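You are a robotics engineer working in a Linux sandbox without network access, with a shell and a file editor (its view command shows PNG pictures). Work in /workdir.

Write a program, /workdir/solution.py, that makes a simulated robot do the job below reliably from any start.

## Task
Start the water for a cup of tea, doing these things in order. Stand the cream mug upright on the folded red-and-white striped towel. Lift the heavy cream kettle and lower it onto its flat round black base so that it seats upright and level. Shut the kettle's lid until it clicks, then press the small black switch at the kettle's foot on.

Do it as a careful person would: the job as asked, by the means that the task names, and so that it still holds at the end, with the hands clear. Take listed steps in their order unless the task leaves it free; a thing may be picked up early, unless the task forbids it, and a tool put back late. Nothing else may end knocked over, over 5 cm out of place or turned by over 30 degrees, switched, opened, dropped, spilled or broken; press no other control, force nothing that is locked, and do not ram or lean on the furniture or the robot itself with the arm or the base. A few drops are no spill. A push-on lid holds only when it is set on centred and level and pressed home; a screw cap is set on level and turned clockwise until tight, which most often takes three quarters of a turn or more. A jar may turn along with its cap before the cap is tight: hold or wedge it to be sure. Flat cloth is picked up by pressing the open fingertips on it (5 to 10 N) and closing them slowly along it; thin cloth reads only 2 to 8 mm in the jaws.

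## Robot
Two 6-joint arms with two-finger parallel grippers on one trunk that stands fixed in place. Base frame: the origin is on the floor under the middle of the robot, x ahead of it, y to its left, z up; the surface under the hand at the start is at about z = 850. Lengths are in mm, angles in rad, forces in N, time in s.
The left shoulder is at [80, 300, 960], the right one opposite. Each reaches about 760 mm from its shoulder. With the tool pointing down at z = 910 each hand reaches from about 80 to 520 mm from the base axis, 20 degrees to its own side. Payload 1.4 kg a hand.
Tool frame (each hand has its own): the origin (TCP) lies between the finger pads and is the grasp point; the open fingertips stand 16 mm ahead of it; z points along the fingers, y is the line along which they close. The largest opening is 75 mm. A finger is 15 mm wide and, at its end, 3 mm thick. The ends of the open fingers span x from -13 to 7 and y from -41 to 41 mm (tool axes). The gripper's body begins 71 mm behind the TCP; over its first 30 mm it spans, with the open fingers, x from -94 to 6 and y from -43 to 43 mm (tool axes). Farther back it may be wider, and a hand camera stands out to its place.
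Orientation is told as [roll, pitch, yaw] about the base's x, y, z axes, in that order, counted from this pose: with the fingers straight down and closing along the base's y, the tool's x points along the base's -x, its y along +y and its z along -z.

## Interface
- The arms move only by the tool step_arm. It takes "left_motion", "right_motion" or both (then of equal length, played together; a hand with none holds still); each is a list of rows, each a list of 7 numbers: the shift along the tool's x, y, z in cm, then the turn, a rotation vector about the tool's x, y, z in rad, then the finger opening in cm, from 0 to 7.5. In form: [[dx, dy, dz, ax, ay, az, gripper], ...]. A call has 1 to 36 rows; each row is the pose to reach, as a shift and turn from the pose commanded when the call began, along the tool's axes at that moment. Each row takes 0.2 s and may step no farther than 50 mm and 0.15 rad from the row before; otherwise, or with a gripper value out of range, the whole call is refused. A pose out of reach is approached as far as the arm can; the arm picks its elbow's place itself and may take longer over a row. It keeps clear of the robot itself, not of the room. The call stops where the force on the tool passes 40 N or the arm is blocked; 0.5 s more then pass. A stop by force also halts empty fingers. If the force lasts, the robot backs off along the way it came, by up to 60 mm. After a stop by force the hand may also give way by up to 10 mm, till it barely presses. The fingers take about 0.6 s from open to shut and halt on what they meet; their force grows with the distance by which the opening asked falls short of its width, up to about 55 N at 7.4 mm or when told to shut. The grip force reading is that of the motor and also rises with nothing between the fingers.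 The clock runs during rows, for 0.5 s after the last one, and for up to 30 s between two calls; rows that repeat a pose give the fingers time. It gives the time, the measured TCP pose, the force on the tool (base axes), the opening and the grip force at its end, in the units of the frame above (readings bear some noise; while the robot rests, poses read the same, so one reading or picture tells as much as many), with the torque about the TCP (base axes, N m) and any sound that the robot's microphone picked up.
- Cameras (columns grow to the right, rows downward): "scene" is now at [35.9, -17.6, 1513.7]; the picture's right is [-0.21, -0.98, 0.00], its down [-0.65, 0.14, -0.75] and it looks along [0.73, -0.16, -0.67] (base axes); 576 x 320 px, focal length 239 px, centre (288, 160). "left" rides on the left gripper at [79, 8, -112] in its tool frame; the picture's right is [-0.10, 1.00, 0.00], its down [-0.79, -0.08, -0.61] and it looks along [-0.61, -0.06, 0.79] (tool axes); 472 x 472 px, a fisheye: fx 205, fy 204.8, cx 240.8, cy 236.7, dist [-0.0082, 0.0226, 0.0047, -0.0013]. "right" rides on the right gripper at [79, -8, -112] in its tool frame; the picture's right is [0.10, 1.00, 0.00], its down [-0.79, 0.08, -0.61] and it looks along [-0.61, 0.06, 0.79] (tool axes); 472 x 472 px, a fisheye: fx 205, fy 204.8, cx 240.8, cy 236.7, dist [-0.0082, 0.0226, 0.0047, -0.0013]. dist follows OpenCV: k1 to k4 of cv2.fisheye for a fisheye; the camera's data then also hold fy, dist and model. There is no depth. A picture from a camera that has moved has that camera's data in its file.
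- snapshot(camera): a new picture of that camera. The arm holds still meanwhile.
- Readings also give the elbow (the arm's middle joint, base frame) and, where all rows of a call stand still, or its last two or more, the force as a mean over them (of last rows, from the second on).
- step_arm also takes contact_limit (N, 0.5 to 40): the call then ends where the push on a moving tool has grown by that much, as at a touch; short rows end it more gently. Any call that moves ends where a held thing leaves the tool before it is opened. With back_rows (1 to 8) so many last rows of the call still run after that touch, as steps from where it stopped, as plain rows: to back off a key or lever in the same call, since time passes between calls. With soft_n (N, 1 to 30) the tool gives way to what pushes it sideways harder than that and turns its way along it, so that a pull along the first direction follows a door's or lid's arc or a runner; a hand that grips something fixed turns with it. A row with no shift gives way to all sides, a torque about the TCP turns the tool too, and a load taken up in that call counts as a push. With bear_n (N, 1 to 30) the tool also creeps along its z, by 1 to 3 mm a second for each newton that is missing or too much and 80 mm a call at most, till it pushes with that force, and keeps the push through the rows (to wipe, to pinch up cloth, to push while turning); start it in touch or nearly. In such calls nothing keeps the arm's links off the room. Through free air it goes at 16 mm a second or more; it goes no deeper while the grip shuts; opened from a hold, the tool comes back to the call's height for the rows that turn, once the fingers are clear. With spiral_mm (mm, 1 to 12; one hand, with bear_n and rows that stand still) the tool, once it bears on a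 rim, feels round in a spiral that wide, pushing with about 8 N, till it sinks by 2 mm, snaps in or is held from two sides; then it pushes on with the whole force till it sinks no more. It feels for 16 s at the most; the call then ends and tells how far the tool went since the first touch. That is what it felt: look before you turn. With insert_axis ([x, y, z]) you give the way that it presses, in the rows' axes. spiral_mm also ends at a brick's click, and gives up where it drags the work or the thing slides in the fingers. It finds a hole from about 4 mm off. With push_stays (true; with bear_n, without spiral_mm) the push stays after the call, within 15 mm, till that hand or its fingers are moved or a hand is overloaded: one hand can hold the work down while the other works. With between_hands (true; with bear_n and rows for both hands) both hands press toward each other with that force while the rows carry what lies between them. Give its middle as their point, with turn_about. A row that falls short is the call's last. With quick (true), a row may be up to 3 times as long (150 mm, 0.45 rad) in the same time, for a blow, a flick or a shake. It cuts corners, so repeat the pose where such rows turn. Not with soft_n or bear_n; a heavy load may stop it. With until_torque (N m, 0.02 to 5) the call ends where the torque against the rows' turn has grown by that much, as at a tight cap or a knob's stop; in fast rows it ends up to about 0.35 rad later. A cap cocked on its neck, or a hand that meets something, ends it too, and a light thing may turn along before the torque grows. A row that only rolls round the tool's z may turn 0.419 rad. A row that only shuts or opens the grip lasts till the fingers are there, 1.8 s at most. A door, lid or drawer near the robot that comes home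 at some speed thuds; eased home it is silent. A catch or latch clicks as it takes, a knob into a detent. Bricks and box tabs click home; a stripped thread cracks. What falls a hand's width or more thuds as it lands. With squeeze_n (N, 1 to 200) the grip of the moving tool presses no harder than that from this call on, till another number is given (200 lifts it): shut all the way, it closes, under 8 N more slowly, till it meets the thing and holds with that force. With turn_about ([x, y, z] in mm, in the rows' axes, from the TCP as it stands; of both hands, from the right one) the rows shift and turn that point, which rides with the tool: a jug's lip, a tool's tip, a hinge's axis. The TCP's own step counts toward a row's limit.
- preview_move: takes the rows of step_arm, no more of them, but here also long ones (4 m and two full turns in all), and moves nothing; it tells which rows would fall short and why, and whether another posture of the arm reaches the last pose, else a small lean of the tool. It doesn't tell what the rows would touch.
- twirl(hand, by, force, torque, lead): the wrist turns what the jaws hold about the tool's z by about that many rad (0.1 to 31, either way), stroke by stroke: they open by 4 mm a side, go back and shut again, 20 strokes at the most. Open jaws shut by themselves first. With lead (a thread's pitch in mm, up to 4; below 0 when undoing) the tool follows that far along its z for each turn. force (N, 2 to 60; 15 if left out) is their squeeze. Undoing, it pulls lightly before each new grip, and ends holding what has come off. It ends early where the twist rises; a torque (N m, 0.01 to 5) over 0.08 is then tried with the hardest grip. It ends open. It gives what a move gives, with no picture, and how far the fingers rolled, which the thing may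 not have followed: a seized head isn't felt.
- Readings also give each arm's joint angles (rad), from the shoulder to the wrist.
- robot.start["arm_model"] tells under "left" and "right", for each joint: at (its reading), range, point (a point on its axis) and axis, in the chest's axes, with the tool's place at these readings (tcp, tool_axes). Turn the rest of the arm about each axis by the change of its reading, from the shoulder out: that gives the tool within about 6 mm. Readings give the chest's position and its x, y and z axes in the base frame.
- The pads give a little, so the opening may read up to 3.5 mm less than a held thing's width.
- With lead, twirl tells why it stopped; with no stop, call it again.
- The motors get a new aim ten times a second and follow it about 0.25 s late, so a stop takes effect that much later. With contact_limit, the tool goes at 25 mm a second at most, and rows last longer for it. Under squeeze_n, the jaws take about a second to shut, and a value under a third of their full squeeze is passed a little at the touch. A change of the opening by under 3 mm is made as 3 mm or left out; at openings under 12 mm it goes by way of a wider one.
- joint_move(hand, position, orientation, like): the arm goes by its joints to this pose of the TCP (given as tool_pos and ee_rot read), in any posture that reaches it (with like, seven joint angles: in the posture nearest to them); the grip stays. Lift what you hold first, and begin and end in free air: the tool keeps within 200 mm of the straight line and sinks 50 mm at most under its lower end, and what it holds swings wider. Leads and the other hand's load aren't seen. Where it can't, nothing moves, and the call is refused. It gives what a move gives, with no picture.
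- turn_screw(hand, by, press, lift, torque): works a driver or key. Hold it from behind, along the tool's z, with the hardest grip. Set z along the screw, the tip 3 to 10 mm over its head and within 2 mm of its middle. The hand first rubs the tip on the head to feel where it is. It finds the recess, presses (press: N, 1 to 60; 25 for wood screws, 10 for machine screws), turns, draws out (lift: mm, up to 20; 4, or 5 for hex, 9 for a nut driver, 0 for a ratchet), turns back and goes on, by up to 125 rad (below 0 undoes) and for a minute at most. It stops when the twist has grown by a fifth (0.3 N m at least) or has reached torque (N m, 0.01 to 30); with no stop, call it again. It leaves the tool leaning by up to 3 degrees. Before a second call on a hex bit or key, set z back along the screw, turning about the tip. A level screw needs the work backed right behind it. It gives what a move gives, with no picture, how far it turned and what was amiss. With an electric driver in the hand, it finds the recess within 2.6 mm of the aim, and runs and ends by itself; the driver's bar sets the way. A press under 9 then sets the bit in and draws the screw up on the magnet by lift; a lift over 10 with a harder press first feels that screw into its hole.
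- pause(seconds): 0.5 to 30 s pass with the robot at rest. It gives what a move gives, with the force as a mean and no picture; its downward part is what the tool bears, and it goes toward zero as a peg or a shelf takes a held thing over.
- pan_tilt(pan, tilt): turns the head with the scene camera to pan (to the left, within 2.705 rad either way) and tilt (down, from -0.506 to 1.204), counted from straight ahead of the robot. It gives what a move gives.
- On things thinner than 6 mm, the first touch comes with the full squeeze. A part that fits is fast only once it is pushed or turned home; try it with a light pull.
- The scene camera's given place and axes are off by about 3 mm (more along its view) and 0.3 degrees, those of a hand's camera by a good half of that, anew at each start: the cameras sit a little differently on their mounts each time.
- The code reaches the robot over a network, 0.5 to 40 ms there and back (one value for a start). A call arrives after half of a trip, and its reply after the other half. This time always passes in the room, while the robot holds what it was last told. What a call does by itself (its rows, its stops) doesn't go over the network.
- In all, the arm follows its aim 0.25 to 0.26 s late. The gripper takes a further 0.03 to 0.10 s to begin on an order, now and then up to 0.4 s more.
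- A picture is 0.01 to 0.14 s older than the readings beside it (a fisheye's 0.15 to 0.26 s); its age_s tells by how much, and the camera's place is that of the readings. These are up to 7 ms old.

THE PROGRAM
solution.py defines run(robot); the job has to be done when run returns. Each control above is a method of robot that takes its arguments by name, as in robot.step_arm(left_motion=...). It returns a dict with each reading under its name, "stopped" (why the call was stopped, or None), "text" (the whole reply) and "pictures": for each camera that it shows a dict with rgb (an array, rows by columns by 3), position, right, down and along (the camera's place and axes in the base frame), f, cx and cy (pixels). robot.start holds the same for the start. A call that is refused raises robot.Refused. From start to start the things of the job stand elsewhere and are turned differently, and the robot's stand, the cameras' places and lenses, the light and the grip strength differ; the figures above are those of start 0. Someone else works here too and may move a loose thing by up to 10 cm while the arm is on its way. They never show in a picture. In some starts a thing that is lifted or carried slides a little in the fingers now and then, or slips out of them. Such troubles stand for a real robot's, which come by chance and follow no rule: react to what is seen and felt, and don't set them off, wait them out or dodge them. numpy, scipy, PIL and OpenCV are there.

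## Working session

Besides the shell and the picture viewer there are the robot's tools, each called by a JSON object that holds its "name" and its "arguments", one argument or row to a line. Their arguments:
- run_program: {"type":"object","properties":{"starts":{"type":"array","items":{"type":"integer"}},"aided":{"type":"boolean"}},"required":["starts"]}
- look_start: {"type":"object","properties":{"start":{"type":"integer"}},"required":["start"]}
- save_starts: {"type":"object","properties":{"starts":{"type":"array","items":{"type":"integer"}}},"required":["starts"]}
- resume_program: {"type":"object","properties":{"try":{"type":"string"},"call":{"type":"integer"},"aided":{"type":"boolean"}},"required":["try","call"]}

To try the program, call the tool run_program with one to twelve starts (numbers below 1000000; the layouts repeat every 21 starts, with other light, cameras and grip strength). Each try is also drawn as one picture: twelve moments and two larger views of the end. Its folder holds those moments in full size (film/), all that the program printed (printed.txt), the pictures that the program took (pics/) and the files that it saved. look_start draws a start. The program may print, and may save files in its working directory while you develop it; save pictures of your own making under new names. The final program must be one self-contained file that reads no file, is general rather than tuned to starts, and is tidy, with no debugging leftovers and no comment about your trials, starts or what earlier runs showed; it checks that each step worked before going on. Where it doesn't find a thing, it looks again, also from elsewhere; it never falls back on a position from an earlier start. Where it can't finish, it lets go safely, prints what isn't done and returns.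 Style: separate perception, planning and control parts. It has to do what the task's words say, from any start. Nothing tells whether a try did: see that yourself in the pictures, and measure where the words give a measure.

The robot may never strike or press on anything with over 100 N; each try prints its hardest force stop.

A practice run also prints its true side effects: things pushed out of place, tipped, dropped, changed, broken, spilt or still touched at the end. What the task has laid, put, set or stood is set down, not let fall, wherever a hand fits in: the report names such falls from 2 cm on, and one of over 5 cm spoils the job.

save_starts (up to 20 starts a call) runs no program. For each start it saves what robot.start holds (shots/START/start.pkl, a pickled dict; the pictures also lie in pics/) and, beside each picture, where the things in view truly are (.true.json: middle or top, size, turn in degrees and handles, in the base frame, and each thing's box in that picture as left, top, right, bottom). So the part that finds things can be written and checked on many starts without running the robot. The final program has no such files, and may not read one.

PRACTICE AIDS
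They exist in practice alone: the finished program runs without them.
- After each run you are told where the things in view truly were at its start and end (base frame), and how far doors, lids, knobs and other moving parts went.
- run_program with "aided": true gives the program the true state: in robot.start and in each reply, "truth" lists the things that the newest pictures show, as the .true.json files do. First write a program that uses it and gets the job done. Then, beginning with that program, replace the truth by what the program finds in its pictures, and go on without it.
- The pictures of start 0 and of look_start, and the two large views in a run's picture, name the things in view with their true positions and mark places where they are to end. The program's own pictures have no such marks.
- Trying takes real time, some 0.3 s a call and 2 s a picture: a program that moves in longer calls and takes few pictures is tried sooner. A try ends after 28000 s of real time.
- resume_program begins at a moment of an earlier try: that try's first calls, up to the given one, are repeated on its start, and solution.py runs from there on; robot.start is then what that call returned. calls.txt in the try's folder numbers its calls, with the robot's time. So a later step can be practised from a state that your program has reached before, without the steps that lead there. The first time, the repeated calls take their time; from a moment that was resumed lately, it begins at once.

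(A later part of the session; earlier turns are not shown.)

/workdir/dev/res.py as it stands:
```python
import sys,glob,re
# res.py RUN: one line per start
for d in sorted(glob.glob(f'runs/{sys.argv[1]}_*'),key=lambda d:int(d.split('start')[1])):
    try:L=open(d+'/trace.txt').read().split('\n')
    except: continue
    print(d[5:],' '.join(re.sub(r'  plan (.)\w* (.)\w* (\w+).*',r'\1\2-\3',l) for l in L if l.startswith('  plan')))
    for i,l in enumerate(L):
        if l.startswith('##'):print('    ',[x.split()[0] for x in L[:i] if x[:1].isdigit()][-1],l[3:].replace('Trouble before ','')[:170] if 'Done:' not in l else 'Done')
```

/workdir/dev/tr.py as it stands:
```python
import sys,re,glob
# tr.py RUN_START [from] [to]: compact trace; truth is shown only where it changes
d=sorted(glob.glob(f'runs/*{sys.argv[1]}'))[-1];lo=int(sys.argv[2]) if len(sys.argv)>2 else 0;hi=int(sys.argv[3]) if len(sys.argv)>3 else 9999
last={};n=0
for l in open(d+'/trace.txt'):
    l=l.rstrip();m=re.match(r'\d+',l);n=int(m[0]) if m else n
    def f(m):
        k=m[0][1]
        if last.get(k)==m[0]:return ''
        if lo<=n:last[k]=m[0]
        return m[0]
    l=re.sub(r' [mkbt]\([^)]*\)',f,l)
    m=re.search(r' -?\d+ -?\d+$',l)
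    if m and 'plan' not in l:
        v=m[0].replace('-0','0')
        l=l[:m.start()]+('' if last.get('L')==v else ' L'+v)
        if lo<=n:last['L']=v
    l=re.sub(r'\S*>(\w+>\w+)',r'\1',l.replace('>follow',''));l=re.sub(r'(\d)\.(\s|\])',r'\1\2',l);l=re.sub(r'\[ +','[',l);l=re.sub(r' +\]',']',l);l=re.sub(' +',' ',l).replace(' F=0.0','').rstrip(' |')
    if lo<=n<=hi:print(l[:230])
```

{"name": "run_program", "arguments": {
  "starts": [53,54,56,57,58,59,60,61,62,66,71,73],
  "aided": true
}}

```text
start 53: the program ran to its end; ended at 280 s after 161 calls; force stops 0; side effects: none; picture: runs/042_start53/film.png
truly, at the start (base frame, mm): mug middle [463.0, 132.0, 897.0], turned 98.0 degrees; folded tea towel middle [539.0, 422.0, 858.0], turned 89.0 degrees; kettle middle [663.0, 127.0, 948.0], turned -88.0 degrees; kettle base top [696.0, -132.0, 867.0], turned 89.0 degrees; kettle lid middle [664.0, 105.0, 1106.0], turned to 81.9 degrees (shut 0.0, open 82.0); kettle switch middle [567.0, 99.0, 872.0], turned to -0.0 degrees (shut 0.0, open 14.0); wooden spoon middle [526.0, -492.0, 858.0], turned -88.0 degrees; tasting counter fifth bay top drawer middle [565.0, 239.0, 706.0], slid to -0.0 (shut 0.0, open 336.0); kettle base middle [696.0, -132.0, 861.0], turned -1.0 degrees; tasting bowl middle [483.0, 652.0, 878.0], turned 2.0 degrees; rice cooker heat dial middle [778.0, 338.0, 902.0], turned to 210.0 degrees (shut 210.0, open 0.0); tasting counter fifth bay middle drawer middle [558.0, 239.0, 501.0], slid to 0.0 (shut 0.0, open 336.0); tasting counter sixth door middle [452.0, -359.0, 461.0], turned to 0.0 degrees (shut 0.0, open 92.0)
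truly, at the end (base frame, mm): mug middle [519.0, 427.0, 914.0], turned 132.0 degrees; folded tea towel middle [539.0, 422.0, 858.0], turned 89.0 degrees; kettle middle [696.0, -166.0, 964.0], turned -91.0 degrees; kettle base top [696.0, -132.0, 867.0], turned 89.0 degrees; kettle lid middle [697.0, -138.0, 1065.0], turned to -0.0 degrees (shut 0.0, open 82.0); kettle switch middle [600.0, -189.0, 879.0], turned to 14.0 degrees (shut 0.0, open 14.0); tasting bowl middle [483.0, 652.0, 878.0], turned 2.0 degrees; wooden spoon middle [526.0, -492.0, 858.0], turned -88.0 degrees; tasting bowl middle [478.0, 792.0, 878.0], turned 2.0 degrees
truly, parts that move: kettle lid turns from 0 (shut) to 82 (open) degrees: 81.9 at the start, -0 to 81.9 on the way, -0 at the end; kettle switch turns from 0 (shut) to 14 (open) degrees: -0 at the start, -0 to 14 on the way, 14 at the end; tasting counter fifth bay top drawer slides from 0 (shut) to 336 (open) mm: -0 at the start, -0 to -0 on the way, -0 at the end; rice cooker heat dial turns from 210 (shut) to 0 (open) degrees: 210 at the start, 210 to 210 on the way, 210 at the end; tasting counter fifth bay middle drawer slides from 0 (shut) to 336 (open) mm: 0 at the start, 0 to 0 on the way, 0 at the end; tasting counter sixth door turns from 0 (shut) to 92 (open) degrees: 0 at the start, 0 to 0 on the way, 0 at the end; blender speed dial turns from 0 (shut) to 120 (open) degrees: 0 at the start, 0 to 0 on the way, 0 at the end
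Done: the mug stands on the towel; the kettle sits on its base; the lid is shut; the switch is on.
cpu 25s

start 54: the program ran to its end; ended at 307 s after 187 calls; force stops 0; side effects: none; picture: runs/042_start54/film.png
truly, at the start (base frame, mm): mug middle [496.0, -180.0, 897.0], turned 108.0 degrees; folded tea towel middle [601.0, 135.0, 858.0], turned -125.0 degrees; kettle middle [678.0, -114.0, 948.0], turned -106.0 degrees; kettle lid middle [673.0, -135.0, 1106.0], turned to 81.9 degrees (shut 0.0, open 82.0); kettle switch middle [579.0, -111.0, 872.0], turned to -0.0 degrees (shut 0.0, open 14.0); tasting bowl middle [469.0, 410.0, 878.0], turned 0.0 degrees; wooden spoon middle [469.0, -520.0, 858.0], turned -90.0 degrees; tasting counter fifth bay top drawer middle [535.0, 209.0, 706.0], slid to -0.0 (shut 0.0, open 336.0); tasting bowl middle [469.0, 550.0, 878.0], turned 0.0 degrees; kettle base middle [649.0, -434.0, 861.0], turned -76.0 degrees; rice cooker heat dial middle [752.0, 300.0, 902.0], turned to 210.0 degrees (shut 210.0, open 0.0); tasting bowl middle [469.0, 690.0, 878.0], turned 0.0 degrees; tasting counter fifth bay middle drawer middle [528.0, 209.0, 501.0], slid to 0.0 (shut 0.0, open 336.0); tasting counter sixth door middle [400.0, -384.0, 461.0], turned to 0.0 degrees (shut 0.0, open 92.0)
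truly, at the end (base frame, mm): mug middle [576.0, 140.0, 914.0], turned 138.0 degrees; folded tea towel middle [601.0, 135.0, 858.0], turned -125.0 degrees; kettle middle [643.0, -466.0, 964.0], turned -104.0 degrees; kettle lid middle [650.0, -439.0, 1065.0], turned to -0.0 degrees (shut 0.0, open 82.0); kettle switch middle [545.0, -465.0, 879.0], turned to 14.0 degrees (shut 0.0, open 14.0); tasting bowl middle [469.0, 550.0, 878.0], turned 0.0 degrees; wooden spoon middle [469.0, -520.0, 858.0], turned -90.0 degrees; tasting bowl middle [469.0, 410.0, 878.0], turned 0.0 degrees; tasting bowl middle [469.0, 690.0, 878.0], turned 0.0 degrees; tasting bowl middle [469.0, 830.0, 878.0], turned 0.0 degrees; kettle base middle [649.0, -434.0, 861.0], turned -76.0 degrees
truly, parts that move: kettle lid turns from 0 (shut) to 82 (open) degrees: 81.9 at the start, -0 to 81.9 on the way, -0 at the end; kettle switch turns from 0 (shut) to 14 (open) degrees: -0 at the start, -0 to 14 on the way, 14 at the end; tasting counter fifth bay top drawer slides from 0 (shut) to 336 (open) mm: -0 at the start, -0 to -0 on the way, -0 at the end; rice cooker heat dial turns from 210 (shut) to 0 (open) degrees: 210 at the start, 210 to 210 on the way, 210 at the end; tasting counter fifth bay middle drawer slides from 0 (shut) to 336 (open) mm: 0 at the start, 0 to 0 on the way, 0 at the end; tasting counter sixth door turns from 0 (shut) to 92 (open) degrees: 0 at the start, 0 to 0 on the way, 0 at the end; blender speed dial turns from 0 (shut) to 120 (open) degrees: 0 at the start, 0 to 0 on the way, 0 at the end
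Done: the mug stands on the towel; the kettle sits on its base; the lid is shut; the switch is on.
cpu 29s

start 56: the program ran to its end; ended at 316 s after 191 calls; force stops 0; side effects: none; picture: runs/042_start56/film.png
truly, at the start (base frame, mm): mug middle [536.0, -181.0, 897.0], turned 123.0 degrees; folded tea towel middle [729.0, 264.0, 858.0], turned -150.0 degrees; kettle middle [646.0, 6.0, 948.0], turned -177.0 degrees; kettle base top [718.0, -258.0, 867.0], turned 178.0 degrees; kettle lid middle [624.0, 4.0, 1106.0], turned to 81.9 degrees (shut 0.0, open 82.0); kettle switch middle [617.0, 101.0, 872.0], turned to -0.0 degrees (shut 0.0, open 14.0); wooden spoon middle [499.0, -535.0, 858.0], turned -96.0 degrees; tasting bowl middle [619.0, 514.0, 878.0], turned -6.0 degrees; kettle base middle [718.0, -258.0, 861.0], turned 88.0 degrees; tasting counter fifth bay top drawer middle [648.0, 182.0, 706.0], slid to -0.0 (shut 0.0, open 336.0); tasting bowl middle [635.0, 654.0, 878.0], turned -6.0 degrees; tasting counter sixth door middle [446.0, -392.0, 461.0], turned to 0.0 degrees (shut 0.0, open 92.0)
truly, at the end (base frame, mm): mug middle [707.0, 247.0, 914.0], turned -175.0 degrees; folded tea towel middle [730.0, 264.0, 858.0], turned -150.0 degrees; kettle middle [713.0, -288.0, 964.0], turned -104.0 degrees; kettle base top [718.0, -258.0, 867.0], turned 178.0 degrees; kettle lid middle [720.0, -261.0, 1065.0], turned to -0.0 degrees (shut 0.0, open 82.0); kettle switch middle [614.0, -288.0, 879.0], turned to 14.0 degrees (shut 0.0, open 14.0); wooden spoon middle [499.0, -535.0, 858.0], turned -96.0 degrees; tasting bowl middle [619.0, 514.0, 878.0], turned -6.0 degrees; tasting bowl middle [635.0, 654.0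, 878.0], turned -6.0 degrees
truly, parts that move: kettle lid turns from 0 (shut) to 82 (open) degrees: 81.9 at the start, -0 to 81.9 on the way, -0 at the end; kettle switch turns from 0 (shut) to 14 (open) degrees: -0 at the start, -0 to 14 on the way, 14 at the end; tasting counter fifth bay top drawer slides from 0 (shut) to 336 (open) mm: -0 at the start, -0 to -0 on the way, -0 at the end; tasting counter sixth door turns from 0 (shut) to 92 (open) degrees: 0 at the start, 0 to 0 on the way, 0 at the end; blender speed dial turns from 0 (shut) to 120 (open) degrees: 0 at the start, 0 to 0 on the way, 0 at the end; rice cooker heat dial turns from 210 (shut) to 0 (open) degrees: 210 at the start, 210 to 210 on the way, 210 at the end
Done: the mug stands on the towel; the kettle sits on its base; the lid is shut; the switch is on.
cpu 29s

start 57: the program ran to its end; ended at 213 s after 135 calls; force stops 0; side effects: none; picture: runs/042_start57/film.png
truly, at the start (base frame, mm): mug middle [459.0, -213.0, 897.0], turned -74.0 degrees; folded tea towel middle [513.0, 164.0, 858.0], turned -18.0 degrees; kettle middle [656.0, -176.0, 948.0], turned -93.0 degrees; kettle base top [674.0, -431.0, 867.0], turned 0.0 degrees; kettle lid middle [656.0, -198.0, 1106.0], turned to 81.9 degrees (shut 0.0, open 82.0); kettle switch middle [559.0, -195.0, 872.0], turned to -0.0 degrees (shut 0.0, open 14.0); tasting bowl middle [524.0, 363.0, 878.0], turned -3.0 degrees; tasting bowl middle [531.0, 503.0, 878.0], turned -3.0 degrees; tasting counter fifth bay top drawer middle [581.0, 178.0, 706.0], slid to -0.0 (shut 0.0, open 336.0); wooden spoon middle [477.0, -547.0, 858.0], turned -93.0 degrees; tasting bowl middle [539.0, 642.0, 878.0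], turned -3.0 degrees; kettle base middle [674.0, -431.0, 861.0], turned -90.0 degrees; rice cooker heat dial middle [802.0, 257.0, 902.0], turned to 210.0 degrees (shut 210.0, open 0.0); tasting counter fifth bay middle drawer middle [574.0, 178.0, 501.0], slid to 0.0 (shut 0.0, open 336.0)
truly, at the end (base frame, mm): mug middle [516.0, 138.0, 914.0], turned -49.0 degrees; folded tea towel middle [513.0, 164.0, 858.0], turned -18.0 degrees; kettle middle [655.0, -458.0, 964.0], turned -120.0 degrees; kettle lid middle [670.0, -434.0, 1065.0], turned to -0.0 degrees (shut 0.0, open 82.0); kettle switch middle [561.0, -430.0, 879.0], turned to 14.0 degrees (shut 0.0, open 14.0); wooden spoon middle [477.0, -547.0, 858.0], turned -93.0 degrees; tasting bowl middle [531.0, 503.0, 878.0], turned -3.0 degrees; tasting bowl middle [524.0, 363.0, 878.0], turned -3.0 degrees; tasting bowl middle [539.0, 642.0, 878.0], turned -3.0 degrees; tasting bowl middle [546.0, 782.0, 878.0], turned -3.0 degrees
truly, parts that move: kettle lid turns from 0 (shut) to 82 (open) degrees: 81.9 at the start, -0 to 81.9 on the way, -0 at the end; kettle switch turns from 0 (shut) to 14 (open) degrees: -0 at the start, -0 to 14 on the way, 14 at the end; tasting counter fifth bay top drawer slides from 0 (shut) to 336 (open) mm: -0 at the start, -0 to -0 on the way, -0 at the end; rice cooker heat dial turns from 210 (shut) to 0 (open) degrees: 210 at the start, 210 to 210 on the way, 210 at the end; tasting counter fifth bay middle drawer slides from 0 (shut) to 336 (open) mm: 0 at the start, 0 to 0 on the way, 0 at the end; blender speed dial turns from 0 (shut) to 120 (open) degrees: 0 at the start, 0 to 0 on the way, 0 at the end
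Done: the mug stands on the towel; the kettle sits on its base; the lid is shut; the switch is on.
cpu 21s

start 58: the program ran to its end; ended at 215 s after 136 calls; force stops 1, the hardest at 40 N; side effects: none; picture: runs/042_start58/film.png
truly, at the start (base frame, mm): mug middle [458.0, -87.0, 897.0], turned 17.0 degrees; folded tea towel middle [548.0, 242.0, 858.0], turned 110.0 degrees; kettle middle [635.0, -38.0, 948.0], turned -93.0 degrees; kettle base top [664.0, -238.0, 867.0], turned -3.0 degrees; kettle lid middle [634.0, -60.0, 1106.0], turned to 81.9 degrees (shut 0.0, open 82.0); kettle switch middle [537.0, -57.0, 872.0], turned to -0.0 degrees (shut 0.0, open 14.0); wooden spoon middle [455.0, -430.0, 858.0], turned -93.0 degrees; tasting bowl middle [502.0, 501.0, 878.0], turned -3.0 degrees; tasting counter fifth bay top drawer middle [558.0, 295.0, 706.0], slid to -0.0 (shut 0.0, open 336.0); kettle base middle [664.0, -238.0, 861.0], turned -93.0 degrees; tasting bowl middle [509.0, 641.0, 878.0], turned -3.0 degrees; rice cooker heat dial middle [778.0, 375.0, 902.0], turned to 210.0 degrees (shut 210.0, open 0.0); tasting counter fifth bay middle drawer middle [551.0, 295.0, 501.0], slid to 0.0 (shut 0.0, open 336.0); tasting counter sixth door middle [392.0, -291.0, 461.0], turned to 0.0 degrees (shut 0.0, open 92.0)
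truly, at the end (base frame, mm): mug middle [565.0, 243.0, 914.0], turned 44.0 degrees; folded tea towel middle [548.0, 242.0, 858.0], turned 110.0 degrees; kettle middle [657.0, -272.0, 964.0], turned -105.0 degrees; kettle base top [664.0, -238.0, 867.0], turned -3.0 degrees; kettle lid middle [665.0, -245.0, 1065.0], turned to -0.0 degrees (shut 0.0, open 82.0); kettle switch middle [558.0, -270.0, 879.0], turned to 14.0 degrees (shut 0.0, open 14.0); wooden spoon middle [455.0, -430.0, 858.0], turned -93.0 degrees; tasting bowl middle [502.0, 501.0, 878.0], turned -3.0 degrees; tasting bowl middle [509.0, 641.0, 878.0], turned -3.0 degrees; tasting bowl middle [516.0, 780.0, 878.0], turned -3.0 degrees
truly, parts that move: kettle lid turns from 0 (shut) to 82 (open) degrees: 81.9 at the start, -0 to 82 on the way, -0 at the end; kettle switch turns from 0 (shut) to 14 (open) degrees: -0 at the start, -0 to 14 on the way, 14 at the end; tasting counter fifth bay top drawer slides from 0 (shut) to 336 (open) mm: -0 at the start, -0 to -0 on the way, -0 at the end; rice cooker heat dial turns from 210 (shut) to 0 (open) degrees: 210 at the start, 210 to 210 on the way, 210 at the end; tasting counter fifth bay middle drawer slides from 0 (shut) to 336 (open) mm: 0 at the start, 0 to 0 on the way, 0 at the end; tasting counter sixth door turns from 0 (shut) to 92 (open) degrees: 0 at the start, 0 to 0 on the way, 0 at the end; blender speed dial turns from 0 (shut) to 120 (open) degrees: 0 at the start, 0 to 0 on the way, 0 at the end
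Done: the mug stands on the towel; the kettle sits on its base; the lid is shut; the switch is on.
cpu 20s

start 59: the program ran to its end; ended at 356 s after 205 calls; force stops 0; side effects: none; picture: runs/042_start59/film.png
truly, at the start (base frame, mm): mug middle [547.0, -180.0, 897.0], turned -3.0 degrees; folded tea towel middle [603.0, 343.0, 858.0], turned -116.0 degrees; kettle middle [660.0, 87.0, 948.0], turned -133.0 degrees; kettle base top [714.0, -196.0, 867.0], turned -1.0 degrees; kettle lid middle [645.0, 71.0, 1106.0], turned to 81.9 degrees (shut 0.0, open 82.0); kettle switch middle [572.0, 135.0, 872.0], turned to -0.0 degrees (shut 0.0, open 14.0); tasting bowl middle [533.0, 539.0, 878.0], turned -1.0 degrees; tasting counter fifth bay top drawer middle [589.0, 156.0, 706.0], slid to -0.0 (shut 0.0, open 336.0); wooden spoon middle [504.0, -572.0, 858.0], turned -91.0 degrees; kettle base middle [714.0, -196.0, 861.0], turned -91.0 degrees; tasting bowl middle [536.0, 679.0, 878.0], turned -1.0 degrees; rice cooker heat dial middle [808.0, 241.0, 902.0], turned to 210.0 degrees (shut 210.0, open 0.0); tasting counter sixth door middle [439.0, -434.0, 461.0], turned to 0.0 degrees (shut 0.0, open 92.0)
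truly, at the end (base frame, mm): mug middle [612.0, 345.0, 914.0], turned 52.0 degrees; folded tea towel middle [603.0, 343.0, 858.0], turned -116.0 degrees; kettle middle [717.0, -229.0, 964.0], turned -91.0 degrees; kettle base top [714.0, -196.0, 867.0], turned -1.0 degrees; kettle lid middle [718.0, -201.0, 1065.0], turned to -0.0 degrees (shut 0.0, open 82.0); kettle switch middle [622.0, -252.0, 879.0], turned to 14.0 degrees (shut 0.0, open 14.0); tasting bowl middle [533.0, 539.0, 878.0], turned -1.0 degrees; wooden spoon middle [504.0, -572.0, 858.0], turned -91.0 degrees; tasting bowl middle [536.0, 679.0, 878.0], turned -1.0 degrees
truly, parts that move: kettle lid turns from 0 (shut) to 82 (open) degrees: 81.9 at the start, -0 to 82 on the way, -0 at the end; kettle switch turns from 0 (shut) to 14 (open) degrees: -0 at the start, -0 to 14 on the way, 14 at the end; tasting counter fifth bay top drawer slides from 0 (shut) to 336 (open) mm: -0 at the start, -0 to -0 on the way, -0 at the end; rice cooker heat dial turns from 210 (shut) to 0 (open) degrees: 210 at the start, 210 to 210 on the way, 210 at the end; tasting counter sixth door turns from 0 (shut) to 92 (open) degrees: 0 at the start, 0 to 0 on the way, 0 at the end; blender speed dial turns from 0 (shut) to 120 (open) degrees: 0 at the start, 0 to 0 on the way, 0 at the end; tasting counter fifth bay middle drawer slides from 0 (shut) to 336 (open) mm: 0 at the start, 0 to 0 on the way, 0 at the end
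Trouble before the mug stands on the towel: the left hand's camera doesn't show the mug where it was.
Done: the mug stands on the towel; the kettle sits on its base; the lid is shut; the switch is on.
cpu 33s

start 60: the program ran to its end; ended at 273 s after 161 calls; force stops 1, the hardest at 40 N; side effects: none; picture: runs/042_start60/film.png
truly, at the start (base frame, mm): mug middle [487.0, 85.0, 897.0], turned -6.0 degrees; folded tea towel middle [581.0, 342.0, 858.0], turned 115.0 degrees; kettle middle [666.0, 71.0, 948.0], turned -102.0 degrees; kettle base top [596.0, -236.0, 867.0], turned 77.0 degrees; kettle lid middle [662.0, 50.0, 1106.0], turned to 81.9 degrees (shut 0.0, open 82.0); kettle switch middle [566.0, 67.0, 872.0], turned to -0.0 degrees (shut 0.0, open 14.0); kettle base middle [596.0, -236.0, 861.0], turned -13.0 degrees; wooden spoon middle [441.0, -525.0, 858.0], turned -94.0 degrees; tasting counter fifth bay top drawer middle [556.0, 198.0, 706.0], slid to -0.0 (shut 0.0, open 336.0); tasting bowl middle [516.0, 613.0, 878.0], turned -4.0 degrees; rice cooker heat dial middle [777.0, 275.0, 902.0], turned to 210.0 degrees (shut 210.0, open 0.0); tasting counter fifth bay middle drawer middle [549.0, 199.0, 501.0], slid to 0.0 (shut 0.0, open 336.0); tasting counter sixth door middle [381.0, -385.0, 461.0], turned to 0.0 degrees (shut 0.0, open 92.0)
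truly, at the end (base frame, mm): mug middle [595.0, 339.0, 914.0], turned 34.0 degrees; folded tea towel middle [581.0, 342.0, 858.0], turned 115.0 degrees; kettle middle [588.0, -266.0, 964.0], turned -105.0 degrees; kettle base top [596.0, -236.0, 867.0], turned 77.0 degrees; kettle lid middle [595.0, -239.0, 1065.0], turned to -0.0 degrees (shut 0.0, open 82.0); kettle switch middle [489.0, -264.0, 879.0], turned to 14.0 degrees (shut 0.0, open 14.0); wooden spoon middle [441.0, -525.0, 858.0], turned -94.0 degrees; tasting bowl middle [516.0, 613.0, 878.0], turned -4.0 degrees; tasting bowl middle [525.0, 752.0, 878.0], turned -4.0 degrees
truly, parts that move: kettle lid turns from 0 (shut) to 82 (open) degrees: 81.9 at the start, -0 to 81.9 on the way, -0 at the end; kettle switch turns from 0 (shut) to 14 (open) degrees: -0 at the start, -0 to 14 on the way, 14 at the end; tasting counter fifth bay top drawer slides from 0 (shut) to 336 (open) mm: -0 at the start, -0 to -0 on the way, -0 at the end; rice cooker heat dial turns from 210 (shut) to 0 (open) degrees: 210 at the start, 210 to 210 on the way, 210 at the end; tasting counter fifth bay middle drawer slides from 0 (shut) to 336 (open) mm: 0 at the start, 0 to 0 on the way, 0 at the end; tasting counter sixth door turns from 0 (shut) to 92 (open) degrees: 0 at the start, 0 to 0 on the way, 0 at the end; blender speed dial turns from 0 (shut) to 120 (open) degrees: 0 at the start, 0 to 0 on the way, 0 at the end; food steamer heat dial turns from 210 (shut) to 0 (open) degrees: 210 at the start, 210 to 210 on the way, 210 at the end
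Done: the mug stands on the towel; the kettle sits on its base; the lid is shut; the switch is on.
cpu 25s

start 61: the program ran to its end; ended at 344 s after 210 calls; force stops 1, the hardest at 40 N; side effects: none; picture: runs/042_start61/film.png
truly, at the start (base frame, mm): mug middle [499.0, -199.0, 897.0], turned -79.0 degrees; folded tea towel middle [588.0, 176.0, 858.0], turned 58.0 degrees; kettle middle [696.0, -77.0, 948.0], turned -79.0 degrees; kettle base top [706.0, -312.0, 867.0], turned -176.0 degrees; kettle lid middle [700.0, -98.0, 1106.0], turned to 81.9 degrees (shut 0.0, open 82.0); kettle switch middle [606.0, -119.0, 872.0], turned to -0.0 degrees (shut 0.0, open 14.0); tasting bowl middle [425.0, 406.0, 878.0], turned 7.0 degrees; wooden spoon middle [528.0, -480.0, 858.0], turned -83.0 degrees; tasting bowl middle [408.0, 545.0, 878.0], turned 7.0 degrees; tasting counter fifth bay top drawer middle [509.0, 252.0, 706.0], slid to -0.0 (shut 0.0, open 336.0); kettle base middle [706.0, -312.0, 861.0], turned 94.0 degrees; tasting bowl middle [392.0, 684.0, 878.0], turned 7.0 degrees; rice cooker heat dial middle [714.0, 367.0, 902.0], turned to 210.0 degrees (shut 210.0, open 0.0); tasting counter sixth door middle [443.0, -353.0, 461.0], turned to 0.0 degrees (shut 0.0, open 92.0); tasting counter fifth bay middle drawer middle [502.0, 251.0, 501.0], slid to 0.0 (shut 0.0, open 336.0)
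truly, at the end (base frame, mm): mug middle [594.0, 157.0, 914.0], turned -43.0 degrees; folded tea towel middle [588.0, 176.0, 858.0], turned 58.0 degrees; kettle middle [699.0, -344.0, 964.0], turned -105.0 degrees; kettle lid middle [707.0, -317.0, 1065.0], turned to -0.0 degrees (shut 0.0, open 82.0); kettle switch middle [601.0, -342.0, 879.0], turned to 14.0 degrees (shut 0.0, open 14.0); tasting bowl middle [408.0, 545.0, 878.0], turned 7.0 degrees; tasting bowl middle [425.0, 406.0, 878.0], turned 7.0 degrees; tasting bowl middle [392.0, 684.0, 878.0], turned 7.0 degrees; wooden spoon middle [528.0, -480.0, 858.0], turned -83.0 degrees; tasting bowl middle [376.0, 823.0, 878.0], turned 7.0 degrees
truly, parts that move: kettle lid turns from 0 (shut) to 82 (open) degrees: 81.9 at the start, -0 to 81.9 on the way, -0 at the end; kettle switch turns from 0 (shut) to 14 (open) degrees: -0 at the start, -0 to 14 on the way, 14 at the end; tasting counter fifth bay top drawer slides from 0 (shut) to 336 (open) mm: -0 at the start, -0 to -0 on the way, -0 at the end; rice cooker heat dial turns from 210 (shut) to 0 (open) degrees: 210 at the start, 210 to 210 on the way, 210 at the end; tasting counter sixth door turns from 0 (shut) to 92 (open) degrees: 0 at the start, 0 to 0 on the way, 0 at the end; tasting counter fifth bay middle drawer slides from 0 (shut) to 336 (open) mm: 0 at the start, 0 to 0 on the way, 0 at the end; blender speed dial turns from 0 (shut) to 120 (open) degrees: 0 at the start, 0 to 0 on the way, 0 at the end
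Trouble before the mug stands on the towel: the right hand's camera doesn't show the mug where it was.
Done: the mug stands on the towel; the kettle sits on its base; the lid is shut; the switch is on.
cpu 33s

start 62: the program ran to its end; ended at 307 s after 192 calls; force stops 0; side effects: none; picture: runs/042_start62/film.png
truly, at the start (base frame, mm): mug middle [501.0, -297.0, 897.0], turned -77.0 degrees; folded tea towel middle [577.0, 106.0, 858.0], turned 123.0 degrees; kettle middle [752.0, -220.0, 948.0], turned -87.0 degrees; kettle base top [620.0, -498.0, 867.0], turned -99.0 degrees; kettle lid middle [754.0, -242.0, 1106.0], turned to 81.9 degrees (shut 0.0, open 82.0); kettle switch middle [657.0, -249.0, 872.0], turned to -0.0 degrees (shut 0.0, open 14.0); tasting bowl middle [557.0, 310.0, 878.0], turned -5.0 degrees; tasting bowl middle [570.0, 450.0, 878.0], turned -5.0 degrees; tasting counter fifth bay top drawer middle [608.0, 135.0, 706.0], slid to -0.0 (shut 0.0, open 336.0); tasting bowl middle [582.0, 589.0, 878.0], turned -5.0 degrees; wooden spoon middle [477.0, -585.0, 858.0], turned -95.0 degrees; kettle base middle [620.0, -498.0, 861.0], turned 171.0 degrees; rice cooker heat dial middle [832.0, 206.0, 902.0], turned to 210.0 degrees (shut 210.0, open 0.0)
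truly, at the end (base frame, mm): mug middle [589.0, 89.0, 914.0], turned -40.0 degrees; folded tea towel middle [577.0, 106.0, 858.0], turned 123.0 degrees; kettle middle [606.0, -524.0, 964.0], turned -119.0 degrees; kettle lid middle [620.0, -500.0, 1065.0], turned to -0.0 degrees (shut 0.0, open 82.0); kettle switch middle [511.0, -498.0, 879.0], turned to 14.0 degrees (shut 0.0, open 14.0); wooden spoon middle [477.0, -585.0, 858.0], turned -95.0 degrees; tasting bowl middle [570.0, 450.0, 878.0], turned -5.0 degrees; tasting bowl middle [582.0, 589.0, 878.0], turned -5.0 degrees; tasting bowl middle [557.0, 310.0, 878.0], turned -5.0 degrees; kettle base middle [620.0, -498.0, 861.0], turned 171.0 degrees; tasting bowl middle [595.0, 729.0, 878.0], turned -5.0 degrees
truly, parts that move: kettle lid turns from 0 (shut) to 82 (open) degrees: 81.9 at the start, -0 to 82 on the way, -0 at the end; kettle switch turns from 0 (shut) to 14 (open) degrees: -0 at the start, -0 to 14 on the way, 14 at the end; tasting counter fifth bay top drawer slides from 0 (shut) to 336 (open) mm: -0 at the start, -0 to -0 on the way, -0 at the end; rice cooker heat dial turns from 210 (shut) to 0 (open) degrees: 210 at the start, 210 to 210 on the way, 210 at the end; blender speed dial turns from 0 (shut) to 120 (open) degrees: 0 at the start, 0 to 0 on the way, 0 at the end; tasting counter fifth bay middle drawer slides from 0 (shut) to 336 (open) mm: 0 at the start, 0 to 0 on the way, 0 at the end; tasting counter sixth door turns from 0 (shut) to 92 (open) degrees: 0 at the start, 0 to 0 on the way, 0 at the end
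Done: the mug stands on the towel; the kettle sits on its base; the lid is shut; the switch is on.
cpu 30s

start 66: the program ran to its end; ended at 276 s after 161 calls; force stops 0; side effects: none; picture: runs/042_start66/film.png
truly, at the start (base frame, mm): mug middle [461.0, -155.0, 897.0], turned -117.0 degrees; folded tea towel middle [622.0, 268.0, 858.0], turned 53.0 degrees; kettle middle [677.0, 8.0, 948.0], turned -176.0 degrees; kettle base top [682.0, -352.0, 867.0], turned -108.0 degrees; kettle lid middle [656.0, 6.0, 1106.0], turned to 81.9 degrees (shut 0.0, open 82.0); kettle switch middle [648.0, 103.0, 872.0], turned to -0.0 degrees (shut 0.0, open 14.0); tasting bowl middle [573.0, 510.0, 878.0], turned -6.0 degrees; kettle base middle [682.0, -352.0, 861.0], turned 162.0 degrees; wooden spoon middle [468.0, -572.0, 858.0], turned -96.0 degrees; tasting counter fifth bay top drawer middle [605.0, 147.0, 706.0], slid to -0.0 (shut 0.0, open 336.0); tasting bowl middle [587.0, 649.0, 878.0], turned -6.0 degrees; tasting counter sixth door middle [413.0, -430.0, 461.0], turned to 0.0 degrees (shut 0.0, open 92.0); rice cooker heat dial middle [829.0, 217.0, 902.0], turned to 210.0 degrees (shut 210.0, open 0.0)
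truly, at the end (base frame, mm): mug middle [608.0, 256.0, 914.0], turned -90.0 degrees; folded tea towel middle [622.0, 268.0, 858.0], turned 53.0 degrees; kettle middle [675.0, -384.0, 964.0], turned -106.0 degrees; kettle lid middle [683.0, -358.0, 1065.0], turned to -0.0 degrees (shut 0.0, open 82.0); kettle switch middle [577.0, -381.0, 879.0], turned to 14.0 degrees (shut 0.0, open 14.0); wooden spoon middle [468.0, -572.0, 858.0], turned -96.0 degrees; tasting bowl middle [573.0, 510.0, 878.0], turned -6.0 degrees; tasting bowl middle [587.0, 649.0, 878.0], turned -6.0 degrees
truly, parts that move: kettle lid turns from 0 (shut) to 82 (open) degrees: 81.9 at the start, -0 to 81.9 on the way, -0 at the end; kettle switch turns from 0 (shut) to 14 (open) degrees: -0 at the start, -0 to 14 on the way, 14 at the end; tasting counter fifth bay top drawer slides from 0 (shut) to 336 (open) mm: -0 at the start, -0 to -0 on the way, -0 at the end; tasting counter sixth door turns from 0 (shut) to 92 (open) degrees: 0 at the start, 0 to 0 on the way, 0 at the end; rice cooker heat dial turns from 210 (shut) to 0 (open) degrees: 210 at the start, 210 to 210 on the way, 210 at the end; blender speed dial turns from 0 (shut) to 120 (open) degrees: 0 at the start, 0 to 0 on the way, 0 at the end; tasting counter fifth bay middle drawer slides from 0 (shut) to 336 (open) mm: 0 at the start, 0 to 0 on the way, 0 at the end
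Done: the mug stands on the towel; the kettle sits on its base; the lid is shut; the switch is on.
cpu 28s

start 71: the program ran to its end; ended at 291 s after 175 calls; force stops 0; side effects: none; picture: runs/042_start71/film.png
truly, at the start (base frame, mm): mug middle [445.0, -119.0, 897.0], turned 88.0 degrees; folded tea towel middle [496.0, 279.0, 858.0], turned 155.0 degrees; kettle middle [696.0, -19.0, 948.0], turned -75.0 degrees; kettle base top [621.0, -294.0, 867.0], turned -93.0 degrees; kettle lid middle [702.0, -39.0, 1106.0], turned to 81.9 degrees (shut 0.0, open 82.0); kettle switch middle [609.0, -67.0, 872.0], turned to -0.0 degrees (shut 0.0, open 14.0); wooden spoon middle [487.0, -390.0, 858.0], turned -89.0 degrees; kettle base middle [621.0, -294.0, 861.0], turned 177.0 degrees; tasting counter fifth bay top drawer middle [534.0, 341.0, 706.0], slid to -0.0 (shut 0.0, open 336.0); tasting bowl middle [463.0, 529.0, 878.0], turned 1.0 degrees; tasting bowl middle [459.0, 669.0, 878.0], turned 1.0 degrees; rice cooker heat dial middle [748.0, 437.0, 902.0], turned to 210.0 degrees (shut 210.0, open 0.0); tasting counter fifth bay middle drawer middle [527.0, 341.0, 501.0], slid to 0.0 (shut 0.0, open 336.0); tasting counter sixth door middle [414.0, -256.0, 461.0], turned to 0.0 degrees (shut 0.0, open 92.0)
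truly, at the end (base frame, mm): mug middle [474.0, 291.0, 914.0], turned 126.0 degrees; folded tea towel middle [496.0, 279.0, 858.0], turned 155.0 degrees; kettle middle [619.0, -332.0, 964.0], turned -106.0 degrees; kettle lid middle [627.0, -305.0, 1065.0], turned to -0.0 degrees (shut 0.0, open 82.0); kettle switch middle [520.0, -329.0, 879.0], turned to 14.0 degrees (shut 0.0, open 14.0); tasting bowl middle [463.0, 529.0, 878.0], turned 1.0 degrees; tasting bowl middle [459.0, 669.0, 878.0], turned 1.0 degrees; wooden spoon middle [487.0, -390.0, 858.0], turned -89.0 degrees; tasting bowl middle [456.0, 809.0, 878.0], turned 1.0 degrees
truly, parts that move: kettle lid turns from 0 (shut) to 82 (open) degrees: 81.9 at the start, -0 to 82 on the way, -0 at the end; kettle switch turns from 0 (shut) to 14 (open) degrees: -0 at the start, -0 to 14 on the way, 14 at the end; tasting counter fifth bay top drawer slides from 0 (shut) to 336 (open) mm: -0 at the start, -0 to -0 on the way, -0 at the end; rice cooker heat dial turns from 210 (shut) to 0 (open) degrees: 210 at the start, 210 to 210 on the way, 210 at the end; tasting counter fifth bay middle drawer slides from 0 (shut) to 336 (open) mm: 0 at the start, 0 to 0 on the way, 0 at the end; tasting counter sixth door turns from 0 (shut) to 92 (open) degrees: 0 at the start, 0 to 0 on the way, 0 at the end; blender speed dial turns from 0 (shut) to 120 (open) degrees: 0 at the start, 0 to 0 on the way, 0 at the end
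Done: the mug stands on the towel; the kettle sits on its base; the lid is shut; the switch is on.
cpu 27s

start 73: the program ran to its end; ended at 321 s after 186 calls; force stops 0; side effects: none; picture: runs/042_start73/film.png
truly, at the start (base frame, mm): mug middle [577.0, -208.0, 897.0], turned -82.0 degrees; folded tea towel middle [569.0, 328.0, 858.0], turned 73.0 degrees; kettle middle [714.0, 43.0, 948.0], turned -161.0 degrees; kettle base top [785.0, -155.0, 867.0], turned 6.0 degrees; kettle lid middle [694.0, 35.0, 1106.0], turned to 81.9 degrees (shut 0.0, open 82.0); kettle switch middle [660.0, 126.0, 872.0], turned to -0.0 degrees (shut 0.0, open 14.0); tasting bowl middle [515.0, 552.0, 878.0], turned 6.0 degrees; tasting counter fifth bay top drawer middle [617.0, 189.0, 706.0], slid to -0.0 (shut 0.0, open 336.0); wooden spoon middle [623.0, -543.0, 858.0], turned -84.0 degrees; tasting bowl middle [501.0, 691.0, 878.0], turned 6.0 degrees; kettle base middle [785.0, -155.0, 861.0], turned -84.0 degrees; rice cooker heat dial middle [824.0, 301.0, 902.0], turned to 210.0 degrees (shut 210.0, open 0.0)
truly, at the end (base frame, mm): mug middle [579.0, 314.0, 914.0], turned -48.0 degrees; folded tea towel middle [569.0, 328.0, 858.0], turned 73.0 degrees; kettle middle [776.0, -185.0, 964.0], turned -104.0 degrees; kettle base top [785.0, -155.0, 867.0], turned 6.0 degrees; kettle lid middle [784.0, -158.0, 1065.0], turned to -0.0 degrees (shut 0.0, open 82.0); kettle switch middle [678.0, -185.0, 879.0], turned to 14.0 degrees (shut 0.0, open 14.0); tasting bowl middle [515.0, 552.0, 878.0], turned 6.0 degrees; tasting bowl middle [501.0, 691.0, 878.0], turned 6.0 degrees; wooden spoon middle [623.0, -543.0, 858.0], turned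 -84.0 degrees; tasting bowl middle [487.0, 830.0, 878.0], turned 6.0 degrees
truly, parts that move: kettle lid turns from 0 (shut) to 82 (open) degrees: 81.9 at the start, -0 to 82 on the way, -0 at the end; kettle switch turns from 0 (shut) to 14 (open) degrees: -0 at the start, -0 to 14 on the way, 14 at the end; tasting counter fifth bay top drawer slides from 0 (shut) to 336 (open) mm: -0 at the start, -0 to -0 on the way, -0 at the end; rice cooker heat dial turns from 210 (shut) to 0 (open) degrees: 210 at the start, 210 to 210 on the way, 210 at the end; blender speed dial turns from 0 (shut) to 120 (open) degrees: 0 at the start, 0 to 0 on the way, 0 at the end
Done: the mug stands on the towel; the kettle sits on its base; the lid is shut; the switch is on.
cpu 28s
```

```bash
cd /workdir && python3 dev/res.py 042 | grep -v Done; for s in 58 60 61; do grep -h "stopped in row" runs/042_start$s/trace.txt | sed -E 's/ off=.*\] F=/ F=/; s/ m\(.*//' | cut -c1-200; done; grep -h "  seat " runs/042_*/trace.txt | cut -c1-150; python3 dev/tr.py 042_start71 112 175 | grep -v inhand | cut -c1-170
```

```text
042_start53 ml-lift kl-slide kr-lift
042_start54 mr-lift ml-lift kr-slide kr-lift
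042_start56 mr-lift ml-lift kr-slide kr-lift
042_start57 ml-lift kr-lift
042_start58 ml-lift kr-lift
042_start59 mr-lift ml-lift ml-lift kr-slide kr-lift
     41 the mug stands on the towel: the left hand's camera doesn't show the mug where it was.
042_start60 ml-lift kl-slide kr-lift
042_start61 mr-lift mr-lift ml-lift kr-slide kr-lift
     10 the mug stands on the towel: the right hand's camera doesn't show the mug where it was.
042_start62 mr-lift ml-lift kr-slide kr-lift
042_start66 ml-lift kr-slide kr-lift
042_start71 ml-lift kr-slide kr-lift
042_start73 mr-lift ml-lift kr-slide kr-lift
128 204s r3 switch_on>press>follow p=[ 555. -267.  896.] F=-10.0 w=0.0 heard: click stopped in row 2 (right hand): the force on the tool passed 
153 263s r3 switch_on>press>follow p=[ 484. -270.  899.] F=-4.0 w=0.0 heard: click stopped in row 3 (right hand): the force on the tool passed 
202 333s r3 switch_on>press>follow p=[ 598. -341.  901.] F=-8.0 w=0.0 heard: click stopped in row 3 (right hand): the force on the tool passed 
125   seat [ 0.8 -3.4] d=3.5 dz=-1.8 leanrise=0.7 t0.6 b40/43 k95/120 true [ 0.5 -2.5] t0 z964.0
146   seat [ 1.4 -1.1] d=1.8 dz=-0.0 leanrise=0.3 t0.2 b42/42 k103/121 true [ 1.6 -1.4] t0 z964.0
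155   seat [2.3 1. ] d=2.5 dz=-0.5 leanrise=0.2 t0.2 b41/42 k103/120 m5/10 true [2.6 0.6] t0 z964.0
99   seat [-1.9  0.3] d=1.9 dz=-1.5 leanrise=-0.3 t0.3 b41/42 k101/122 true [-3.2  0.3] t0 z964.0
92   seat [ 0.4 -3.2] d=3.2 dz=-1.4 leanrise=-0.0 t0.1 b40/43 k95/122 true [ 1.2 -3.6] t0 z964.0
166   seat [ 3.5 -2.2] d=4.1 dz=-0.5 leanrise=0.4 t0.3 b40/43 k105/123 true [ 3.5 -1.5] t0 z964.0
123   seat [-0.4 -0.4] d=0.6 dz=-0.8 leanrise=0.3 t0.2 b42/42 k90/120 true [-0.8  0.4] t0 z964.0
168   seat [ 0.2 -1.2] d=1.3 dz=-0.6 leanrise=0.0 t0.1 b42/42 k100/121 true [ 1.2 -1.6] t0 z964.0
151   seat [1.8 0.5] d=1.8 dz=-0.9 leanrise=0.3 t0.3 b39/42 k102/122 true [1.3 1.6] t0 z964.0
121   seat [ 2.5 -2.3] d=3.4 dz=-0.9 leanrise=0.2 t0.2 b42/43 k102/121 true [ 1.7 -1.7] t0 z964.0
139   seat [ 4.4 -2.8] d=5.2 dz=-1.1 leanrise=0.5 t0.4 b38/39 k91/113 true [ 3.7 -3.7] t0 z964.0
151   seat [0.  0.6] d=0.6 dz=-1.4 leanrise=0.2 t0.1 b41/42 k105/121 true [-1.4  0.6] t0 z964.0
112 197s r2 bring>settle p=[595 -400 1038] off=[5.1 11.4 26.8][3.2 -4.6 2.3] F=9.4 w=22.9 m(485,276,867 y126 t0) k(629,-283,856 y-114 t22) b(624,-298) t(496,279) L 3 0
113 198s r2 bring>settle p=[592 -405 1032] off=[2.5 6.1 21.4][3.1 -4 1.3] F=7.4 w=22.9 k(627,-287,858 y-114 t21)
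116 track kettle(613,-285,905 y-113 t6.8) base(630,-297,850 y0 t0.0) b38/42 k97/146 m49/56 ; b53/58 k57/140 m24/44
117 202s r15 bring>settle p=[598 -417 1020] off=[-1.2 -2.1 14.2][-1.1 -1.5 0.2] F=5.4 w=22.9 k(633,-309,865 y-104 t11)
118 203s r2 bring>settle p=[598 -416 1017] off=[-2 -1.1 11.5][-1.1 -2.2 0] F=5.0 w=22.9 k(633,-309,864 y-104 t11)
119 204s r2 bring>settle p=[600 -415 1018] off=[0.3 -0.8 11.8][-1.1 -1.9 0.6] F=3.6 w=22.9 k(634,-309,864 y-104 t11)
120 205s r2 bring>settle p=[600 -415 1017] off=[0.2 -0.1 11.2][-1.1 -1.9 0.5] F=2.7 w=22.9
123 track kettle(625,-304,880 y-104 t9.2) base(631,-298,850 y0 t0.0) b38/41 k134/143 m48/56 ; b46/46 k90/129 m24/44
124 208s r11 bring>settle p=[599 -419 992] off=[-0.9 -3.3 -13.7][-1.5 2.1 -0.3] F=1.7 w=22.9 k(630,-304,863 y-106 t2)
125 209s r2 bring>settle p=[600 -419 995] off=[0.1 -3.3 -11.2][-1.3 2.2 -0.7] F=3.5 w=22.9 k(631,-305,863 y-106 t2)
126 210s r2 bring>settle p=[602 -420 995] off=[1.9 -4.5 -11.2][-0.5 2.5 -0.8] F=5.3 w=22.9 k(632,-306,862 y-106 t3)
127 211s r2 bring>settle p=[602 -421 994] off=[2 -5.6 -11.9][0.3 2.6 -1.6] F=7.3 w=22.9 k(632,-307,861 y-106 t4)
130 track kettle(636,-301,871 y-107 t3.1) base(631,-298,850 y0 t0.0) b38/41 k130/142 m48/56 ; b43/43 k89/127 m26/44
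131 214s r8 seat_kettle>set_down p=[605 -423 987] off=[4.4 -7.7 1.5][2.6 1.6 -2.8] F=9.1 w=22.9 k(632,-307,860 y-107 t4)
132 216s r11 seat_kettle>set_down p=[600 -416 986] off=[-0.3 -0.2 0.6][-1.1 -0.4 0.2] w=22.9 k(628,-302,866 y-106 t0)
133 217s r2 seat_kettle>let_go p=[590 -419 1006] off=[0.2 -0.4 0.5][-0.1 -0.2 -0.2] w=22.9
134 220s r6 let_go>set_opening p=[592 -418 997] off=[1.4 1.3 -8.3][0.6 1.8 0.3] w=48.0
135 226s r30 let_go>withdraw p=[566 -427 1024] off=[-0.5 1.9 -2.8][0.2 0.2 0.1] w=48.0
136 228s r8 let_go>withdraw p=[478 -447 1066] off=[0.3 0.1 2.8][-0.3 -0.3 -0.2] w=48.0
138 track kettle(634,-301,866 y-106 t0.5) base(631,-298,850 y0 t0.0) b39/43 k141/148 m48/56 ; b41/43 k96/128 m31/44
139 seat [4.4 -2.8] d=5.2 dz=-1.1 leanrise=0.5 t0.4 b38/39 k91/113 true [3.7 -3.7] t0 z964.0
140 235s l26 rest>travel p=[273 512 1067] off=[0.6 -0.3 -2.8][-0.6 0.6 -0.2] w=74.7
141 238s r13 rest>travel p=[271 -512 1071] off=[-1.5 0.6 1.4][-0.3 -0 -0.2] w=48.0
142 survey towel(498,276,850 y68 t0.0) base(631,-298,850 y0 t0.0) kettle(633,-299,867 y-105 t0.0) mug(492,278,867 y128 t0.0) b40/44 k148/161 m60/68
143 242s r12 approach>travel p=[478 -382 1132] off=[2.2 0.7 -1.5][-0 0.3 0.3] w=0.0
144 align right True err [2.1 0.4 -2.6][1.5 0.4 -0.3] kettle(634,-299,867 y-104 t0.0) b14/16 k130/147
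145 245s r11 shut_lid>settle p=[571 -383 1131] off=[0.8 1.5 -2.9][0 0.4 -0.1] w=0.0
146 249s r16 shut_lid p=[596 -285 1101] off=[1.8 1.6 2][-0.1 -0.5 0.3] w=0.0
147 250s r2 shut_lid>settle p=[597 -279 1095] off=[1.5 1.9 2.5][-0 -0.5 0.3] w=0.0
148 250s r2 shut_lid>settle p=[596 -282 1091] off=[-0.3 -0.9 -1.7][0.2 0.2 -0.3] w=0.0
149 252s r6 shut_lid>press p=[598 -280 1085] off=[2.1 0.8 6.6][0 -1.4 -0] F=-4.5 w=0.0 L 2 0
150 254s r4 shut_lid>press p=[598 -280 1083] off=[2.1 0.9 4.2][0.1 -1.1 0.3] F=-7.0 w=0.0
151 255s r4 shut_lid>press p=[595 -281 1078] off=[-0.9 -0.2 -0.5][0 0.6 0.2] F=-9.5 w=0.0 heard: click L 0 0
152 258s r11 shut_lid>press p=[595 -279 1087] off=[-0.9 2 0.6][-0.2 0.1 0.2] w=0.0
153 259s r6 stand_back>withdraw p=[595 -280 1110] off=[-0.4 0.4 -3.1][0.1 0.2 0.1] w=0.0
154 262s r12 stand_back>withdraw p=[480 -386 1135] off=[-0.1 0.5 1.9][0.1 -0.3 -0.2] w=0.0
155 265s r12 rest>travel p=[271 -511 1071] off=[-1.3 1 0.8][0 -0.3 -0.2] w=0.0
156 survey towel(498,276,850 y68 t0.0) base(631,-298,850 y0 t0.0) kettle(632,-299,867 y-105 t0.0) mug(492,278,867 y128 t0.0) b39/44 k150/161 m59/68
157 269s r13 approach>travel p=[457 -321 1015] off=[1 1.8 -0.7][0.2 0.1 0.3] w=0.0
158 align right True err [1.2 -0.2 -4.2][1.3 -0.3 -0.7] kettle(633,-300,867 y-104 t0.0) b41/43 k108/129
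159 271s r2 approach>travel p=[457 -327 1012] off=[-0.2 0.4 -3.7][0.1 0.4 -0.2] w=0.0
160 align right True err [0.9 1.3 -5.1][1.1 -0.4 -0.3] kettle(633,-300,867 y-104 t0.0) b41/43 k105/128
161 274s r11 approach>settle p=[518 -331 940] off=[-0 -0.9 -0.8][-0 0.2 -0.5] w=0.0
162 align right True err [2.1 1.6 -4.4][1.3 -0.7 -0.3] kettle(633,-301,867 y-104 t0.0) b41/43 k78/89
163 275s r4 approach>settle p=[518 -331 918] off=[0.6 -0.1 -0][0.1 0.1 -0.2] w=0.0
164 align right True err [3.6 2.1 -3.3][1.5 -0.9 -0.3] kettle(633,-301,867 y-104 t0.0) b41/43 k68/80
165 276s r2 switch_on>settle p=[518 -332 917] off=[0.8 -0.7 -0.4][-0 -0 -0.3] w=0.0
166 278s r6 switch_on>press p=[524 -332 904] off=[5.7 -0.9 8.3][-0 -1.8 0.2] F=-2.0 w=0.0
167 279s r3 switch_on>press p=[524 -331 903] off=[5.5 0 7.5][-0.2 -1.8 -0.4] F=-3.0 w=0.0 L 0 1
168 280s r3 switch_on>press p=[516 -332 894] off=[-2.7 -0.7 -1.9][-0.1 0.3 -0.1] F=-4.0 w=0.0 heard: click L 0 14
169 282s r6 switch_on>press p=[517 -331 903] off=[-1.5 -0.5 -0.7][-0.1 0.4 0] w=0.0
170 284s r8 switch_on>withdraw p=[517 -331 940] off=[-1 0.1 -0.9][0.1 0.1 -0.1] w=0.0
171 286s r8 switch_on>withdraw p=[456 -329 1016] off=[-1.4 0.1 0.5][0.2 -0.2 -0.1] w=0.0
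172 287s r2 approach>travel p=[457 -329 1015] off=[-0.8 0.2 -1.1][-0.2 0.3 -0.1] w=0.0
173 align right True err [1.2 0.1 -4.9][1.5 -0.7 -0.6] kettle(633,-301,867 y-105 t0.0) b40/43 k105/126
174 291s r12 rest>travel p=[271 -511 1071] off=[-1.5 1 0.7][-0 0.1 -0.5] w=0.0
175 survey towel(498,276,850 y68 t0.0) base(631,-297,850 y0 t0.0) kettle(633,-299,867 y-105 t0.0) mug(492,278,867 y128 t0.0) b38/44 k151/161 m60/68
## Done: the mug stands on the towel; the kettle sits on its base; the lid is shut; the switch is on.
```

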